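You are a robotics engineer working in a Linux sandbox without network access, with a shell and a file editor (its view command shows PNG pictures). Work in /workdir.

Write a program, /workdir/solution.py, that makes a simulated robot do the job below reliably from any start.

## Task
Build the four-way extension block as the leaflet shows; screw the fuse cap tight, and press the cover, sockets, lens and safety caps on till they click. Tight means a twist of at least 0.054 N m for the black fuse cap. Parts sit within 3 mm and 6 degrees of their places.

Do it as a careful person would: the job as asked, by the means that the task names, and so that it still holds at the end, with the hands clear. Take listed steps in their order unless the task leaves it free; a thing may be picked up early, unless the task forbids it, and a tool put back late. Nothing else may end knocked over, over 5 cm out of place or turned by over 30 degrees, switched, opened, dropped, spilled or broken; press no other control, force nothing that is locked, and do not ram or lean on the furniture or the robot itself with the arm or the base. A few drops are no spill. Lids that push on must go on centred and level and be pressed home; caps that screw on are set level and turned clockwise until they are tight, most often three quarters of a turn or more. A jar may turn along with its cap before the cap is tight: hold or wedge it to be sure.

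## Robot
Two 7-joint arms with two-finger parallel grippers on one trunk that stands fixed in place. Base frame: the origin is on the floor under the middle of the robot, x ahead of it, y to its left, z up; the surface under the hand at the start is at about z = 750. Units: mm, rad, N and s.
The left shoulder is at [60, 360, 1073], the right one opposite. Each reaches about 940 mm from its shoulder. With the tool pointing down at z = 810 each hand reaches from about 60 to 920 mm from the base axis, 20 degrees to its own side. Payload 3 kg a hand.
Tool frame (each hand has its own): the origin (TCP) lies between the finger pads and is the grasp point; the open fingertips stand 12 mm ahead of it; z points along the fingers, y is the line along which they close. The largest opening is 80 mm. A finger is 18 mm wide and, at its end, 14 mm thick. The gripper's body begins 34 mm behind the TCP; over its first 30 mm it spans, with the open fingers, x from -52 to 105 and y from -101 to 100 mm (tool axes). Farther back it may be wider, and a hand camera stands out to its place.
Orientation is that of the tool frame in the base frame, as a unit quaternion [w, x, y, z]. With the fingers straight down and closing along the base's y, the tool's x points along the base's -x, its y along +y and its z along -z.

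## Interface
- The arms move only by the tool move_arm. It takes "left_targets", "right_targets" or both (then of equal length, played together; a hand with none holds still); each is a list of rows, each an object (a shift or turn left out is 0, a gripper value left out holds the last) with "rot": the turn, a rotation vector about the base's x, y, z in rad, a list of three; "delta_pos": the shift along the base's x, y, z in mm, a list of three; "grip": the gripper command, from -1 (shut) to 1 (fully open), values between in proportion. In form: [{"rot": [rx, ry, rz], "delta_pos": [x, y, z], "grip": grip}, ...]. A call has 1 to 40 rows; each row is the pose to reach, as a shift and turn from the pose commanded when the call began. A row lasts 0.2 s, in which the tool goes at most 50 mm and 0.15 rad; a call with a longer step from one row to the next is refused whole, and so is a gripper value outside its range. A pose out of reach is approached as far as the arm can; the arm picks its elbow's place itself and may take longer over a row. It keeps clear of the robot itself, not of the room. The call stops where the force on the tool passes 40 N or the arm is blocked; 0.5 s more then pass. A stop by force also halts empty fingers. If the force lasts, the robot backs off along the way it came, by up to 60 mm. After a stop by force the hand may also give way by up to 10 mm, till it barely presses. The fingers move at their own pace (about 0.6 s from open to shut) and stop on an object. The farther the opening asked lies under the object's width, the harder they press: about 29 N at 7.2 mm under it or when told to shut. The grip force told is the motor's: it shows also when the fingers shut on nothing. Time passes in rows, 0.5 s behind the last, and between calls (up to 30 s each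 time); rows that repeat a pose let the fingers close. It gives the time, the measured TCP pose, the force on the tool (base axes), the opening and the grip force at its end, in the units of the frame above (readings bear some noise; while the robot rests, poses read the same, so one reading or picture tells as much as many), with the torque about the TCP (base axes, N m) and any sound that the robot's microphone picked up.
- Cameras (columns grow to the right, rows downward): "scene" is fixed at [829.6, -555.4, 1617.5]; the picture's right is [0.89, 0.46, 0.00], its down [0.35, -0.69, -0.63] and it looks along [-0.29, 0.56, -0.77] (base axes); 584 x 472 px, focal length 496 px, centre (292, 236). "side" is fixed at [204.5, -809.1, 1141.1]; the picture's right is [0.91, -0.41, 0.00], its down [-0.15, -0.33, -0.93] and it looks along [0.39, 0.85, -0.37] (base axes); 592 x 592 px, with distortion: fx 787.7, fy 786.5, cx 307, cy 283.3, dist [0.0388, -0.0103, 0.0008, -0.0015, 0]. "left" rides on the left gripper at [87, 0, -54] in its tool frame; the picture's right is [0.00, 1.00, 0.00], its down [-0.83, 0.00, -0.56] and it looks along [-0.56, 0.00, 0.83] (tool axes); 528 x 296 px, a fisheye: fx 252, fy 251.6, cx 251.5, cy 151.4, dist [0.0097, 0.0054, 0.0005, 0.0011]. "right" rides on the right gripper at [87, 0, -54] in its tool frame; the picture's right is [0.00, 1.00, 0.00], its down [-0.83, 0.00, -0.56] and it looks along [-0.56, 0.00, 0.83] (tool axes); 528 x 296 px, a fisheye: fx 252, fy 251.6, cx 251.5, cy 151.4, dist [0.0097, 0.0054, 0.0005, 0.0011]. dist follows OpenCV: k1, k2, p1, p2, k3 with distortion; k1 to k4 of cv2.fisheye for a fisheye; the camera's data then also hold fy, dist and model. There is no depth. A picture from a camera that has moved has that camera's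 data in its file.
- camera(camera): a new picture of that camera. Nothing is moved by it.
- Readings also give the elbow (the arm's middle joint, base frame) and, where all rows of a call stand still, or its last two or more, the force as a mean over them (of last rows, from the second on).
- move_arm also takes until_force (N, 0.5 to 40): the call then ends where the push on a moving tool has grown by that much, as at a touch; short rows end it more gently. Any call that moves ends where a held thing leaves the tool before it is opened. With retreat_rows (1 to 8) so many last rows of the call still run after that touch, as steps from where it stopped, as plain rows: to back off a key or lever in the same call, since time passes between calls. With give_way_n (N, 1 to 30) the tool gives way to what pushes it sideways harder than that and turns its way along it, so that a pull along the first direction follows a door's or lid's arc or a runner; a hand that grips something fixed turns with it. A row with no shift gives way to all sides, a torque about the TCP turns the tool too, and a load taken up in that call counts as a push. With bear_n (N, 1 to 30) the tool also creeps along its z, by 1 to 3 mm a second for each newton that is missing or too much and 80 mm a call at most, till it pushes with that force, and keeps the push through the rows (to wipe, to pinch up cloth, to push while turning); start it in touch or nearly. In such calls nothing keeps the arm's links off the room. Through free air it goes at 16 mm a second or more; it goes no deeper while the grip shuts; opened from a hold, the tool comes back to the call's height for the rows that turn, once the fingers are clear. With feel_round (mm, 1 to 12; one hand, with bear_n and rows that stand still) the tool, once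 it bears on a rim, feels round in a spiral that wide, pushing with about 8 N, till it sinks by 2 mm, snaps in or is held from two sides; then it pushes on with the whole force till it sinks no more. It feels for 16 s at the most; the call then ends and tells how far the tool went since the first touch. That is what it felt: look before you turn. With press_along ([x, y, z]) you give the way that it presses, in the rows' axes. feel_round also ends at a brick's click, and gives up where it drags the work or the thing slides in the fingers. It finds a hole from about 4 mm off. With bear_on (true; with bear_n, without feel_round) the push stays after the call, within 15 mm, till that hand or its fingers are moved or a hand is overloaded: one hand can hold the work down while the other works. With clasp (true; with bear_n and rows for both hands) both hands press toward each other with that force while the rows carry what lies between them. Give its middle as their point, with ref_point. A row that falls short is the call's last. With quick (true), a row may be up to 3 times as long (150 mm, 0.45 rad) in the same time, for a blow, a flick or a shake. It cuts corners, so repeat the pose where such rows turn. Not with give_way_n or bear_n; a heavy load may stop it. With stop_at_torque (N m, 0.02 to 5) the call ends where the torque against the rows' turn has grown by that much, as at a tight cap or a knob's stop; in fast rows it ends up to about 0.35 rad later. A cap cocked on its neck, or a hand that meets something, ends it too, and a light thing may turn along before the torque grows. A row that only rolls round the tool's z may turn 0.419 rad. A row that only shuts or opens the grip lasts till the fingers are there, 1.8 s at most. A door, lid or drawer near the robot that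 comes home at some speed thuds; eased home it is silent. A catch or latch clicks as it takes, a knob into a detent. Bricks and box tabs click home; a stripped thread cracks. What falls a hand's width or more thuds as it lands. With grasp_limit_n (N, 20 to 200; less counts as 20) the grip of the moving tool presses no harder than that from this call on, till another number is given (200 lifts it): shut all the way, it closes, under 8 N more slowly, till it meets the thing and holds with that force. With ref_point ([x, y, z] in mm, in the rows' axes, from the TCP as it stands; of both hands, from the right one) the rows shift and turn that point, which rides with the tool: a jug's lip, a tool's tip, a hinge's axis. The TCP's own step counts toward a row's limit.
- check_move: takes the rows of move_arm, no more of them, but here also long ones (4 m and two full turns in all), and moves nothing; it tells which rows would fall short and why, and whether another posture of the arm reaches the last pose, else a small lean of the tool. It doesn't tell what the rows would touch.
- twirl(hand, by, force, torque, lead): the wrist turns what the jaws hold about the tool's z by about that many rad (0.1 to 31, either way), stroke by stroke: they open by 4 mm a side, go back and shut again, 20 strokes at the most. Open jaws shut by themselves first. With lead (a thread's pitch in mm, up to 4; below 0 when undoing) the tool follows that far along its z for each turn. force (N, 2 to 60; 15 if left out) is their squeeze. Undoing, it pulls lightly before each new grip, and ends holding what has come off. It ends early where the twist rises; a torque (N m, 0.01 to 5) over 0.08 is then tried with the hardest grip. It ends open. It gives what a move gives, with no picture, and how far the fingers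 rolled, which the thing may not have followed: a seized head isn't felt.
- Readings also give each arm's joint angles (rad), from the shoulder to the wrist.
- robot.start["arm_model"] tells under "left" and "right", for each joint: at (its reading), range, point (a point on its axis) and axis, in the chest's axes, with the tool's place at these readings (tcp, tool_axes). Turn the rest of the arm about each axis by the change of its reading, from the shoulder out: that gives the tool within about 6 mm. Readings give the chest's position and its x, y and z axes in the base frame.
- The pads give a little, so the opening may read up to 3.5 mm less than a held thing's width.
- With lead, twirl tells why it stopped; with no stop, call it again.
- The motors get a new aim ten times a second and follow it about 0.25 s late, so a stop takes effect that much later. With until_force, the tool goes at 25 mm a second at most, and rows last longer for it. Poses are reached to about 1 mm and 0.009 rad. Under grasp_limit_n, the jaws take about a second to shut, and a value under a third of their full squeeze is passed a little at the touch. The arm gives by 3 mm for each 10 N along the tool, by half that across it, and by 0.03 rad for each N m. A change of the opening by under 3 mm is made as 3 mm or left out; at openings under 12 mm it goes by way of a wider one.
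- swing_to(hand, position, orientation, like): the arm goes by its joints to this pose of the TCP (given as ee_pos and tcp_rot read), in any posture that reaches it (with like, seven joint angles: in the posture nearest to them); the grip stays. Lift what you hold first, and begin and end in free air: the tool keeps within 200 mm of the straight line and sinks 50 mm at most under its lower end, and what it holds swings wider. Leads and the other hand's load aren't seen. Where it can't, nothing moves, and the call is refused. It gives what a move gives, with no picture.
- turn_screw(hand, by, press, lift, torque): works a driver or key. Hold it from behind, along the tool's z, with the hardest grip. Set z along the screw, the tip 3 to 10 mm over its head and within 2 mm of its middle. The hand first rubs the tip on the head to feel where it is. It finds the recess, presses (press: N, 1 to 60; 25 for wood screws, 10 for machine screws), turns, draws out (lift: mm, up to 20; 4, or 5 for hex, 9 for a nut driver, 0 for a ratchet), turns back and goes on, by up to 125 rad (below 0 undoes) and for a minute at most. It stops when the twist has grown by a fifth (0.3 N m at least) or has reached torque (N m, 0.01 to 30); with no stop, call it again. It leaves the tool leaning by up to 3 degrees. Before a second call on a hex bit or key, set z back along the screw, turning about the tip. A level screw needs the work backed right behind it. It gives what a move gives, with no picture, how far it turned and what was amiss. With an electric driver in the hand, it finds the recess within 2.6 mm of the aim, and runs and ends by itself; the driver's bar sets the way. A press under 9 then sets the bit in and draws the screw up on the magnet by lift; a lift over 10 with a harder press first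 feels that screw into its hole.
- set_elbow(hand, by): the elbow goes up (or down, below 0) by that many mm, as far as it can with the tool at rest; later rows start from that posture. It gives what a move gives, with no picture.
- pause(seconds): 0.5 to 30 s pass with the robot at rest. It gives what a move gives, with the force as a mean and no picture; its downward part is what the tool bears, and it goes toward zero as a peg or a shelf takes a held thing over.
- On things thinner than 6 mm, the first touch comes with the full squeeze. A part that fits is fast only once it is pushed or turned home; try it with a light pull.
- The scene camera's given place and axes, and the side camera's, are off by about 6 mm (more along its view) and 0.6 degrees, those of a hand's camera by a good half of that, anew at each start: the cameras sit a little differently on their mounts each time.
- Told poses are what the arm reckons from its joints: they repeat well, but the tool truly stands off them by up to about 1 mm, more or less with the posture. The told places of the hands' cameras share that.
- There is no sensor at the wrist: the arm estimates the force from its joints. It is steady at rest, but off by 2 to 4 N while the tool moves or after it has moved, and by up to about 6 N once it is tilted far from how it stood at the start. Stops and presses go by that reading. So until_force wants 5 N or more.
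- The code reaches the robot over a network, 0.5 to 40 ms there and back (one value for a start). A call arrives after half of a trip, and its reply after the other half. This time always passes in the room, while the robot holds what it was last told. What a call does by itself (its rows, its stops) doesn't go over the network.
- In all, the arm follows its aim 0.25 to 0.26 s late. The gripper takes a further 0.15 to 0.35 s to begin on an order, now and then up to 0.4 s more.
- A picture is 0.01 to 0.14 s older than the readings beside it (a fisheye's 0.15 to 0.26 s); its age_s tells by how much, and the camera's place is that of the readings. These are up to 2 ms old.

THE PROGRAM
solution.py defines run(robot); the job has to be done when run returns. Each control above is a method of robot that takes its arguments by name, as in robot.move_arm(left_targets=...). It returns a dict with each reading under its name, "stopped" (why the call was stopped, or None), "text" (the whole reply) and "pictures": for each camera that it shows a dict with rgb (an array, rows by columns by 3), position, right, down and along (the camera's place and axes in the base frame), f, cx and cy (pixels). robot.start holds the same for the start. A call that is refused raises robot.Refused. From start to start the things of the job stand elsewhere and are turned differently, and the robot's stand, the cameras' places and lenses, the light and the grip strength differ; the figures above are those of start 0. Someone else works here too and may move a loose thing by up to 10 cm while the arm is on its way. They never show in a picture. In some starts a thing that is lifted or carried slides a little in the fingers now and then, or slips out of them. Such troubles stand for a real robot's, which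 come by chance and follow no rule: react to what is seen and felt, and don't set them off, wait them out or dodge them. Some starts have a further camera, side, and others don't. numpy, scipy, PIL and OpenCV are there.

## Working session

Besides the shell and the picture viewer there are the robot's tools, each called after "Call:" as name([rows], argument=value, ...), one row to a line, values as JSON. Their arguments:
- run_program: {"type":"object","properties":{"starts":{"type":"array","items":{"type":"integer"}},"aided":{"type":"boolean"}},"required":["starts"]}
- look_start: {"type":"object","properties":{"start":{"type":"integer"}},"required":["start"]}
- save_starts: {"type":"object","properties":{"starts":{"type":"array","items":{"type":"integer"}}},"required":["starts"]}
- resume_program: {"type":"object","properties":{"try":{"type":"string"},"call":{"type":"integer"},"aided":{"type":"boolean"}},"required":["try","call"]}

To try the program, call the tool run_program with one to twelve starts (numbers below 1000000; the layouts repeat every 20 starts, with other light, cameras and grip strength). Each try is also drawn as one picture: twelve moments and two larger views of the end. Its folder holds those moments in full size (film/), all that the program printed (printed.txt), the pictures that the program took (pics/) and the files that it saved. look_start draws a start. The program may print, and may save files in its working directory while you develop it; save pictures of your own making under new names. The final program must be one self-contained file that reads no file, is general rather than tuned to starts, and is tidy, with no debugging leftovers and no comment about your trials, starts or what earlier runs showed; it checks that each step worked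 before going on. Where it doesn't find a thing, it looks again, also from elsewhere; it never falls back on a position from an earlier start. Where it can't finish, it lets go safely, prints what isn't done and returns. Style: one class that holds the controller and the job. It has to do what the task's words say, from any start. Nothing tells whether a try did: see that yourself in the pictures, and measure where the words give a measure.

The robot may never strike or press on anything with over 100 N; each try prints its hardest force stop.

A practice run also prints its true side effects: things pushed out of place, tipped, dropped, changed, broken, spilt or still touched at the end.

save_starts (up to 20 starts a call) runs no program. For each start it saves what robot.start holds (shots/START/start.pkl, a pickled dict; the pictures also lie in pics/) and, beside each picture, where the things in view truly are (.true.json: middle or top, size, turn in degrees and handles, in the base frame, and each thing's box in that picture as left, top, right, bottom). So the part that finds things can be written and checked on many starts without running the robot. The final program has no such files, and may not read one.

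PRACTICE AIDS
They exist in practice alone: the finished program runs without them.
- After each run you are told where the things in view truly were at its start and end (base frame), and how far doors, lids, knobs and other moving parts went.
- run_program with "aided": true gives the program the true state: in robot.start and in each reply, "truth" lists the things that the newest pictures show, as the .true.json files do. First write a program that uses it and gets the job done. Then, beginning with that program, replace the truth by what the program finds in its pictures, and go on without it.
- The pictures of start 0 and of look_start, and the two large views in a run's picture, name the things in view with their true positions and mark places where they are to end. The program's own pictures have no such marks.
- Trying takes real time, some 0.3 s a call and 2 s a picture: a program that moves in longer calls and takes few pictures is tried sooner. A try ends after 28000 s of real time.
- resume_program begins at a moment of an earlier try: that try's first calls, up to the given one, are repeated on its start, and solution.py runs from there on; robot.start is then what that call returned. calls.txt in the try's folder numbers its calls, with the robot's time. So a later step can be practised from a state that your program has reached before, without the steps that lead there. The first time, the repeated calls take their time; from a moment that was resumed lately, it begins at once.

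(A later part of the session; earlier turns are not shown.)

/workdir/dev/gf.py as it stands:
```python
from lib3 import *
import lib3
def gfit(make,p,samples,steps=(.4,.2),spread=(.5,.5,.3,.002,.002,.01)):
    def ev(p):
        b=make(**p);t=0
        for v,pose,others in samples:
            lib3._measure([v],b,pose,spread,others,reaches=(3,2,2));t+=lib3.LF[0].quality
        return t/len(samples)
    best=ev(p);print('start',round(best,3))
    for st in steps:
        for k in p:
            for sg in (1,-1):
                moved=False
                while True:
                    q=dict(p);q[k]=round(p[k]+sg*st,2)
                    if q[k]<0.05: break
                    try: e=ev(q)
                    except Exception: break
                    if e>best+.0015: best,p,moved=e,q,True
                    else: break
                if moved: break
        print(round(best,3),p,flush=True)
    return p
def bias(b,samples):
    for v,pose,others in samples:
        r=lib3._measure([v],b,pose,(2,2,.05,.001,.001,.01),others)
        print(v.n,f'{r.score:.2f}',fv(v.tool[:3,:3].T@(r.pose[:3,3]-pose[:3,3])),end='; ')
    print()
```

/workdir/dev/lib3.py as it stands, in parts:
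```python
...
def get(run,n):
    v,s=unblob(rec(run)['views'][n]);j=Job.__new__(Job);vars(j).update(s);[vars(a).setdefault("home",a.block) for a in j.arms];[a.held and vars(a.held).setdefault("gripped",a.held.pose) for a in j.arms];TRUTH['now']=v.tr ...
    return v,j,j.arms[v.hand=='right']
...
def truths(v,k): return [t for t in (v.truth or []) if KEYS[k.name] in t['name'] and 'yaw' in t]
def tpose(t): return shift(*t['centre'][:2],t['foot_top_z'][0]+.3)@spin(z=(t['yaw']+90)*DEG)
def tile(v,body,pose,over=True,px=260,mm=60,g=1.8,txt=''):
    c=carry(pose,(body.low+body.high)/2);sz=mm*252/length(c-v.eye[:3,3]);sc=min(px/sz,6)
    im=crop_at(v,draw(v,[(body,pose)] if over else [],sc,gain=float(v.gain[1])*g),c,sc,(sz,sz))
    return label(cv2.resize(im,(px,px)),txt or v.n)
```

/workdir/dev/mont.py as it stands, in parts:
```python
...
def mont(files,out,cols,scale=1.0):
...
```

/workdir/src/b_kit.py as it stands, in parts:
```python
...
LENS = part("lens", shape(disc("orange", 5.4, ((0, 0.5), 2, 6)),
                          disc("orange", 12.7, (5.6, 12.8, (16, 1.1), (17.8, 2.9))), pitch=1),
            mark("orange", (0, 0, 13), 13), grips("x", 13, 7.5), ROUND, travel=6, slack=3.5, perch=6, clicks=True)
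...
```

```bash
cd /workdir; grep -v "~" runs/010_start54/log.txt | sed -n '/===== cover/,/===== socket 10/p' | cut -c1-170 | grep -v "release\|pinch/" | head -120
```

```text
[202] ===== cover 5 cpu 87
[205]  confirm True 0.71 0.71 (788.9 149.2 762.5|-0.0 0.0 0.1)
[208]  settle 0.87>0.88 (789.2 148.7 761.7|0.0 0.0 0.0)
[208]  pinch left final cost 0.8 w58 s0.90 (789.2 148.7 776.7|0.0 0.0 -90.0) -> (679.4 149.4 793.5|-0.0 0.0 -89.9) T-err(-0.8 -1.3 0.2) yaw 0 Ttilt 0
[215]  held 0.52>0.52 0.52>0.53 (-0.6 -0.0 -0.0|-0.0 -0.0 0.1) T-err(-0.6 -1.4 -0.0) yaw 0 Ttilt 0
[215]  block 0.00>0.00 (679.3 149.3 762.2|0.0 0.0 0.0) T-err(-0.7 -0.7 0.6) yaw 0 Ttilt 0
[218]  held 0.64>0.64 0.64>0.65 (-0.4 -0.0 -0.0|-0.0 -0.0 0.1) T-err(-0.4 -1.5 -0.3) yaw 0 Ttilt 0
[218]  block 0.00>0.00 (679.3 149.3 762.2|0.0 0.0 0.0) T-err(-0.7 -0.7 0.6) yaw 0 Ttilt 0
[218]  seat (679.3 149.3 793.3)
[219]    mount/insert l t383 (679.6 149.6 805.1) F (0.7 -0.5 0.5) op 57.7  
[220]    insert/lower l t386 (679.4 148.7 794.1) F (0.9 0.0 0.8) op 57.7 touch 
[221]    press/lower l t390 (679.7 148.8 792.9) F (0.9 -0.5 1.7) op 57.7 touch ['heard: snap']
[226]  block 0.90>0.90 (679.1 149.1 761.7|-0.0 0.0 -0.0) T-err(-0.9 -0.9 0.1) yaw -0 Ttilt 0
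[226]  inspect 0.89>0.89 (0.0 -0.1 -0.1|0.0 0.0 -0.0) misfit 0.1 T-err(-0.6 -0.6 0.0) yaw 0 Ttilt 0
[226] ===== fuse 6 cpu 93
[229]  confirm True 0.52 0.55 (794.6 368.7 762.5|-0.0 -0.0 180.0)
[232]  settle 0.54>0.54 (794.4 368.8 762.5|0.0 0.0 -0.0)
[232]  pinch left final cost 0.6 w6 s0.57 (794.3 368.7 796.5|0.0 0.0 -0.0) -> (679.3 213.4 810.5|-0.0 0.0 -14.9) T-err(-0.7 -1.3 0.5) yaw -0 Ttilt 0
[239]  held 0.53>0.53 (0.5 -0.3 0.0|0.0 0.0 -0.0) T-err(-1.4 -0.6 0.9) yaw -0 Ttilt 0
[239]  block 0.77>0.77 (679.2 149.2 761.8|0.0 0.0 0.1) T-err(-0.8 -0.8 0.1) yaw 0 Ttilt 0
[242]  held 0.56>0.59 (-0.2 -0.3 -0.0|0.0 -0.0 0.0) T-err(-1.3 -1.6 0.8) yaw 0 Ttilt 0
[242]  block 0.74>0.74 (679.1 149.0 761.9|0.0 -0.0 0.1) T-err(-0.9 -1.0 0.3) yaw 0 Ttilt 0
[242]  seat (679.4 213.2 809.4)
[243]    mount/insert l t418 (678.7 212.8 830.6) F (0.0 0.3 0.8) op 5.1  
[244]    insert/lower l t421 (679.7 213.4 810.1) F (-0.2 -0.1 1.6) op 5.1 touch 
[249]  block 0.76>0.77 (679.0 149.1 761.6|0.0 0.0 0.0) T-err(-1.0 -0.9 -0.0) yaw 0 Ttilt 0
[249]  inspect 0.71>0.71 (-0.2 0.4 0.0|-0.0 -0.0 0.0) misfit 0.4 T-err(-0.7 -1.6 0.5) yaw 0 Ttilt 0
[249] ===== fuse cap 7 cpu 96
[253]  confirm True 0.65 0.65 (799.0 -71.2 762.5|-0.0 0.0 -45.0)
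[256]  settle 0.60>0.70 (799.1 -70.8 762.3|0.0 -0.0 15.0)
[256]  pinch right RELAY cost 3.5 w21 s0.65 (798.9 -70.4 780.4|1.8 -6.8 15.0) -> (603.5 -10.7 780.6|3.5 -6.1 30.1) T-err(-1.1 -0.4 0.8) yaw -0 Ttilt 0
[263]  held 0.67>0.76 (-0.1 -0.0 0.0|0.0 0.0 -0.0) T-err(-1.2 -1.3 0.1) yaw 0 Ttilt 0
[263]  block 0.47<<0.68 (680.4 154.2 762.5|-0.2 -1.5 -0.2) T-err(-0.0 4.2 0.9) yaw -0 Ttilt 0
[264]    set_down/lower r t453 (602.8 -6.5 780.3) F (1.0 -0.2 1.4) op 19.8 touch 
[271]  confirm True 0.67 0.67 (602.7 -5.7 762.5|-0.0 -0.0 -149.9)
[274]  settle 0.64>0.74 (602.6 -6.4 762.3|0.0 0.0 150.1)
[274]  pinch left final cost 0.6 w21 s0.73 (602.4 -6.5 779.3|-0.0 0.0 -29.9) -> (679.3 213.4 812.8|-0.0 0.0 -14.9) T-err(-1.6 -0.5 0.8) yaw 0 Ttilt 0
[281]  held 0.67>0.75 (0.0 -0.0 0.0|0.0 0.0 0.0) T-err(-0.9 -1.3 -0.4) yaw -0 Ttilt 0
[281]  block 0.76>0.77 (679.1 148.9 761.6|0.0 0.0 0.1) T-err(-0.9 -1.1 -0.0) yaw 0 Ttilt 0
[284]  held 0.66>0.74 (0.1 -0.1 0.0|0.0 0.0 0.0) T-err(-1.4 -1.0 0.2) yaw 0 Ttilt 0
[284]  block 0.72>0.72 (678.9 149.2 761.8|0.0 -0.0 0.1) T-err(-1.1 -0.8 0.1) yaw 0 Ttilt 0
[284]  seat (678.7 213.3 811.7)
[285]    mount/insert l t485 (678.6 213.2 827.7) F (0.2 -0.8 1.5) op 19.8  
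[286]    insert/lower l t487 (678.7 213.2 816.3) F (-0.6 0.2 2.3) op 19.8 touch 
[286]  capyaw [-60.0]
[287]    screw_tight/twirl l t558 (678.3 212.6 814.0) F (-1.1 -0.7 0.6) op 32.2 the twist at the wrist rose to the torque asked for ['fingers rolled: 18.815', 'strokes: 8
[288]    screw_tight/twirl l t570 (678.1 212.6 814.1) F (0.2 -0.3 2.3) op 32.9 the twist at the wrist rose to the torque asked for ['fingers rolled: 0.035', 'strokes: 2']
[289]    screw_tight/set_opening l t571 (678.1 212.6 814.1) F (0.2 -0.4 2.3) op 19.8  
[290]    mount/screw_tight l t573 (678.3 212.9 814.1) F (0.9 -1.1 1.1) op 20.0  
[295]  block 0.78>0.78 (679.0 149.1 761.8|-0.0 -0.0 -0.2) T-err(-1.0 -0.9 0.1) yaw -0 Ttilt 0
[295]  inspect 0.55>0.61 (0.8 0.1 -0.1|0.0 0.0 0.0) misfit 0.8 T-err(-0.7 -0.6 0.3) yaw 0 Ttilt 0
[295] ===== lens 8 cpu 101
[300]  confirm True 0.50 0.58 (799.9 -125.5 768.5|-0.0 -0.0 120.0)
[300]  TAKE FAILED 0.47
[305]  confirm True 0.59 0.65 (797.6 -128.1 762.5|0.0 -0.0 15.0)
[308]  settle 0.52>0.50 (798.6 -126.0 768.5|-0.0 0.0 -120.0)
[308]  pinch left final cost 5.8 w13 s0.44 (798.7 -125.9 791.3|-10.9 -40.6 -195.0) -> (679.3 241.4 810.3|-40.6 10.8 75.1) T-err(-1.3 -0.9 0.3) yaw -0 Ttilt 0
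[317]  held 0.37<<0.53 (-2.4 -0.2 2.7|0.0 -0.0 0.0) T-err(-0.4 0.1 -3.5) yaw -1 Ttilt 0
[317]  block 0.94>0.94 (679.2 149.3 762.0|0.0 0.0 -0.2) T-err(-0.8 -0.7 0.3) yaw -0 Ttilt 0
[320]  held 0.42>0.48 (-0.3 0.1 -0.0|-0.0 -0.0 -0.0) T-err(-0.1 -0.1 -4.1) yaw -1 Ttilt 0
[320]  block 0.93>0.95 (679.4 149.1 761.6|-0.0 0.0 -0.2) T-err(-0.6 -0.9 -0.1) yaw -0 Ttilt 0
[320]  seat (679.6 240.8 813.0)
[321]    mount/insert l t634 (679.5 240.5 821.6) F (1.9 -1.0 0.8) op 11.5  
[322]    insert/lower l t635 (680.2 241.3 810.8) F (-0.1 -0.2 4.7) op 11.5  
[323]    press/lower l t639 (680.6 241.6 807.7) F (-1.3 0.2 3.1) op 11.7 touch 
[324]    insert/rub l t640 (680.5 241.5 807.6) F (1.8 0.5 6.8) op 11.7  
[325]    insert/rub l t642 (680.6 241.5 807.6) F (-1.5 -0.1 7.6) op 11.7  
[326]    insert/rub l t643 (680.6 241.4 807.6) F (-1.4 3.0 7.3) op 11.7  
[327]    insert/rub l t644 (680.4 241.3 807.6) F (1.9 1.8 6.6) op 11.7  
[328]    insert/rub l t645 (679.3 241.2 807.7) F (1.8 -1.1 7.0) op 11.7  
[329]    insert/rub l t646 (679.8 241.6 807.7) F (-1.6 -2.1 8.1) op 11.7  
[330]    insert/rub l t647 (680.6 241.7 807.8) F (-4.8 1.4 9.0) op 11.7  
[331]    insert/rub l t648 (680.7 241.5 807.8) F (-7.7 5.5 9.7) op 11.7  
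[332]    insert/rub l t650 (680.6 241.0 807.8) F (-1.2 4.6 7.7) op 11.7  
[333]    insert/rub l t651 (679.8 240.3 807.7) F (3.9 1.5 6.0) op 11.7  
[334]    insert/rub l t652 (679.1 240.6 808.0) F (4.7 -0.4 5.7) op 11.7  
[335]    insert/rub l t653 (678.7 240.9 807.9) F (4.4 -3.1 5.9) op 11.7  
[336]    insert/rub l t654 (679.4 241.9 807.8) F (-0.8 -3.0 7.7) op 11.7  
[337]    insert/rub l t655 (680.5 242.2 808.0) F (-3.5 -1.1 8.0) op 11.7  
[338]    insert/rub l t656 (680.7 242.2 807.9) F (-7.7 2.8 9.6) op 11.7  
[339]    insert/rub l t658 (680.8 242.0 807.9) F (-10.9 7.2 10.5) op 11.7  
[340]    insert/rub l t659 (680.7 241.8 807.9) F (-7.9 8.9 9.3) op 11.7  
[341]    insert/rub l t660 (680.7 240.4 807.9) F (-1.0 6.7 7.1) op 11.7  
[342]    insert/rub l t661 (680.0 240.5 807.9) F (4.0 4.3 6.0) op 11.7  
[343]    insert/rub l t662 (678.3 240.5 807.8) F (6.1 0.5 6.4) op 11.7  
[348]  block 0.93>0.94 (679.4 148.5 761.7|0.0 0.0 0.1) T-err(-0.6 -0.5 0.0) yaw 0 Ttilt 0
[348]  inspect 0.23<<0.58 (0.3 0.9 -6.2|0.9 -2.5 -0.0) misfit 6.6 T-err(-0.7 0.4 0.3) yaw -1 Ttilt 0
[348] ===== socket 9 cpu 106
[352]  confirm True 0.65 0.66 (527.8 -196.4 750.5|-0.0 0.0 59.4)
[355]  settle 0.62>0.62 (527.9 -196.2 750.4|-0.0 0.0 59.4)
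[355]  pinch right final cost 0.6 w42 s0.59 (528.0 -196.0 769.9|-0.0 0.0 59.3) -> (679.5 21.4 807.0|-0.0 0.0 0.1) T-err(-0.0 -0.0 0.4) yaw 0 Ttilt 0
[362]  held 0.31>0.31 0.31>0.32 (-0.1 -0.0 0.1|-0.0 0.0 0.0) T-err(0.2 -0.0 0.7) yaw -0 Ttilt 2
[362]  block 0.39<<0.59 (679.8 149.0 762.1|0.0 0.2 0.1) T-err(-0.2 0.0 0.5) yaw 0 Ttilt 0
[365]  held 0.28>0.28 0.28>0.28 (-0.2 -0.1 0.1|-0.0 0.0 0.0) T-err(0.1 -0.9 0.6) yaw -0 Ttilt 0
[365]  block 0.51>0.52 (679.6 148.7 762.5|0.0 0.0 0.1) T-err(-0.4 -0.3 0.8) yaw 0 Ttilt 0
[365]  seat (679.5 20.8 806.5)
[366]    mount/insert r t699 (679.5 20.6 814.5) F (-0.2 0.7 1.6) op 41.2  
[367]    insert/lower r t701 (679.8 20.8 809.9) F (0.3 1.0 2.2) op 41.2 touch 
[368]    press/lower r t706 (680.6 21.5 805.0) F (-9.1 -4.5 28.0) op 41.4  ['heard: snap']
[373]  block 0.60>0.68 (679.4 149.6 762.2|0.0 0.0 0.2) T-err(-0.6 -0.4 0.5) yaw 0 Ttilt 0
[373]  inspect 0.40>0.40 (0.4 0.2 -0.5|0.0 0.0 0.1) misfit 0.7 T-err(-0.5 -0.6 0.5) yaw 0 Ttilt 0
[373] ===== socket 10 cpu 112
```

```bash
cd /workdir; sed -n '/^\[32[23]\]/p;/^\[34[3-8]\]/p' runs/010_start54/log.txt | cut -c1-250; grep -v "~" runs/010_start48/log.txt | sed -n '/===== lens/,/===== socket/p' | cut -c1-170 | grep -v "pinch/"; cd dev; cat > t1.py <<'E'
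from samp import *
ims=[]
for r,n in (('54',305),('54',308),('54',317),('54',320),('54',348),('48',411)):
    v,j,arm=get('010_start'+r,n);t=truths(v,LENS)[0];p=tpose(t);print(t)
    ims+=[tile(v,LENS.body,p,False,px=300,mm=40,g=1.3),tile(v,LENS.body,p,px=300,mm=40,g=1.3)]
mont(ims,'/workdir/tmp/m.png',4)
E
export OMP_NUM_THREADS=1; time python3 t1.py
```

```text
[322]    insert/lower l t635 (680.2 241.3 810.8) F (-0.1 -0.2 4.7) op 11.5  
[323]    press/lower l t639 (680.6 241.6 807.7) F (-1.3 0.2 3.1) op 11.7 touch 
[343]    insert/rub l t662 (678.3 240.5 807.8) F (6.1 0.5 6.4) op 11.7  
[344]    mount/release l t663 (678.5 240.6 807.8) F (1.0 0.1 3.1) op 11.7  
[345]    release/set_opening l t664 (678.7 240.6 807.8) F (1.2 0.1 2.6) op 19.8  ['heard: snap']
[346]     ~ release/rise l t665 (678.5 240.6 841.8) F (1.4 -0.5 -0.6) op 19.8  
[348]  block 0.93>0.94 (679.4 148.5 761.7|0.0 0.0 0.1) T-err(-0.6 -0.5 0.0) yaw 0 Ttilt 0
[348]  inspect 0.23<<0.58 (0.3 0.9 -6.2|0.9 -2.5 -0.0) misfit 6.6 T-err(-0.7 0.4 0.3) yaw -1 Ttilt 0
[348] ===== socket 9 cpu 106
[365] ===== lens 8 cpu 128
[371]  confirm True 0.18 0.60 (847.5 -122.7 762.5|-0.0 -0.0 -45.0)
[374]  settle 0.55>0.58 (850.1 -125.3 768.5|-0.0 0.0 90.0)
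[374]  pinch right RELAY cost 14.4 w13 s0.66 (850.3 -125.1 789.9|0.0 -14.0 180.0) -> (654.1 -9.8 783.9|-7.0 12.1 29.9) T-err(0.3 -0.1 0.3) yaw -0 Ttilt 0
[382]  held 0.47>0.50 (0.1 -0.0 -0.0|0.0 -0.0 0.0) T-err(-0.6 -0.2 0.5) yaw -0 Ttilt 0
[382]  block 0.00<<0.04 (730.5 149.9 762.2|0.0 0.0 -0.3) T-err(0.5 -0.1 0.5) yaw -0 Ttilt 0
[383]    set_down/lower r t745 (655.0 -9.4 783.2) F (-0.3 -0.2 1.7) op 11.1 touch 
[384]    set_down/release r t745 (654.0 -9.6 783.4) F (-0.5 -0.1 1.4) op 11.1  
[385]    release/set_opening r t747 (654.1 -9.6 783.3) F (-0.5 -0.2 1.4) op 19.1  
[390]  confirm True 0.36 0.39 (654.7 -8.8 762.5|-0.0 -0.0 -90.0)
[393]  settle 0.38>0.42 (654.8 -9.3 762.4|-0.0 -0.0 -120.0)
[393]  pinch left final cost 0.7 w13 s0.41 (654.8 -9.4 781.9|-0.0 -0.0 -30.0) -> (730.6 242.0 807.0|0.0 0.0 -75.1) T-err(-0.2 -0.4 0.2) yaw 0 Ttilt 0
[400]  held 0.23>0.26 (0.5 -0.4 0.0|0.0 0.0 -0.0) T-err(-0.1 0.1 -0.0) yaw -0 Ttilt 0
[400]  block 0.83>0.84 (730.2 150.7 762.2|-0.0 0.0 -0.1) T-err(0.2 0.7 0.6) yaw -0 Ttilt 0
[403]  held 0.22>0.22 (0.1 -0.3 -0.0|0.0 0.0 -0.0) T-err(-0.3 0.1 0.0) yaw -0 Ttilt 0
[403]  block 0.72>0.74 (730.1 150.7 762.3|-0.0 0.0 -0.1) T-err(0.1 0.7 0.6) yaw -0 Ttilt 0
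[403]  seat (730.6 242.5 807.1)
[404]    mount/insert l t777 (731.2 242.6 816.2) F (0.1 0.1 3.9) op 11.9  
[405]    insert/lower l t779 (730.8 242.3 808.2) F (0.5 -1.1 3.7) op 11.9 touch 
[406]    press/lower l t784 (730.7 242.0 805.3) F (-0.9 0.9 7.1) op 11.9 touch ['heard: snap']
[407]    mount/release l t784 (730.6 242.3 805.3) F (0.5 -0.2 6.2) op 11.9  
[408]    release/set_opening l t786 (730.7 242.4 805.2) F (-0.1 0.6 5.8) op 20.0  
[411]  block 0.81>0.83 (730.2 151.1 762.3|-0.0 0.0 -0.1) T-err(0.2 0.1 0.7) yaw -0 Ttilt 0
[411]  inspect 0.32>0.43 (-0.1 -0.4 0.1|0.0 -0.0 0.0) misfit 0.4 T-err(0.6 -1.0 0.3) yaw -0 Ttilt 0
[411] ===== socket 9 cpu 135
{'name': 'orange pilot lens', 'centre': [800.0, -125.0, 777.0], 'size': [13.0, 13.0, 18.0], 'yaw': -90.0, 'tilt': 0, 'foot_top_z': [768.0, 786.0]}
{'name': 'orange pilot lens', 'centre': [800.0, -125.0, 777.0], 'size': [13.0, 13.0, 18.0], 'yaw': -90.0, 'tilt': 0, 'foot_top_z': [768.0, 786.0]}
{'name': 'orange pilot lens', 'centre': [680.0, 241.0, 832.0], 'size': [13.0, 13.0, 18.0], 'yaw': -179.0, 'tilt': 0, 'foot_top_z': [823.0, 841.0]}
{'name': 'orange pilot lens', 'centre': [680.0, 242.0, 811.0], 'size': [13.0, 13.0, 18.0], 'yaw': -179.0, 'tilt': 0, 'foot_top_z': [802.0, 820.0]}
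{'name': 'orange pilot lens', 'centre': [680.0, 241.0, 796.0], 'size': [13.0, 13.0, 18.0], 'yaw': -179.0, 'tilt': 0, 'foot_top_z': [787.0, 805.0]}
{'name': 'orange pilot lens', 'centre': [730.0, 243.0, 796.0], 'size': [13.0, 13.0, 18.0], 'yaw': 75.0, 'tilt': 0, 'foot_top_z': [787.0, 805.0]}
real	0m2.085s
user	0m1.797s
sys	0m0.250s
```

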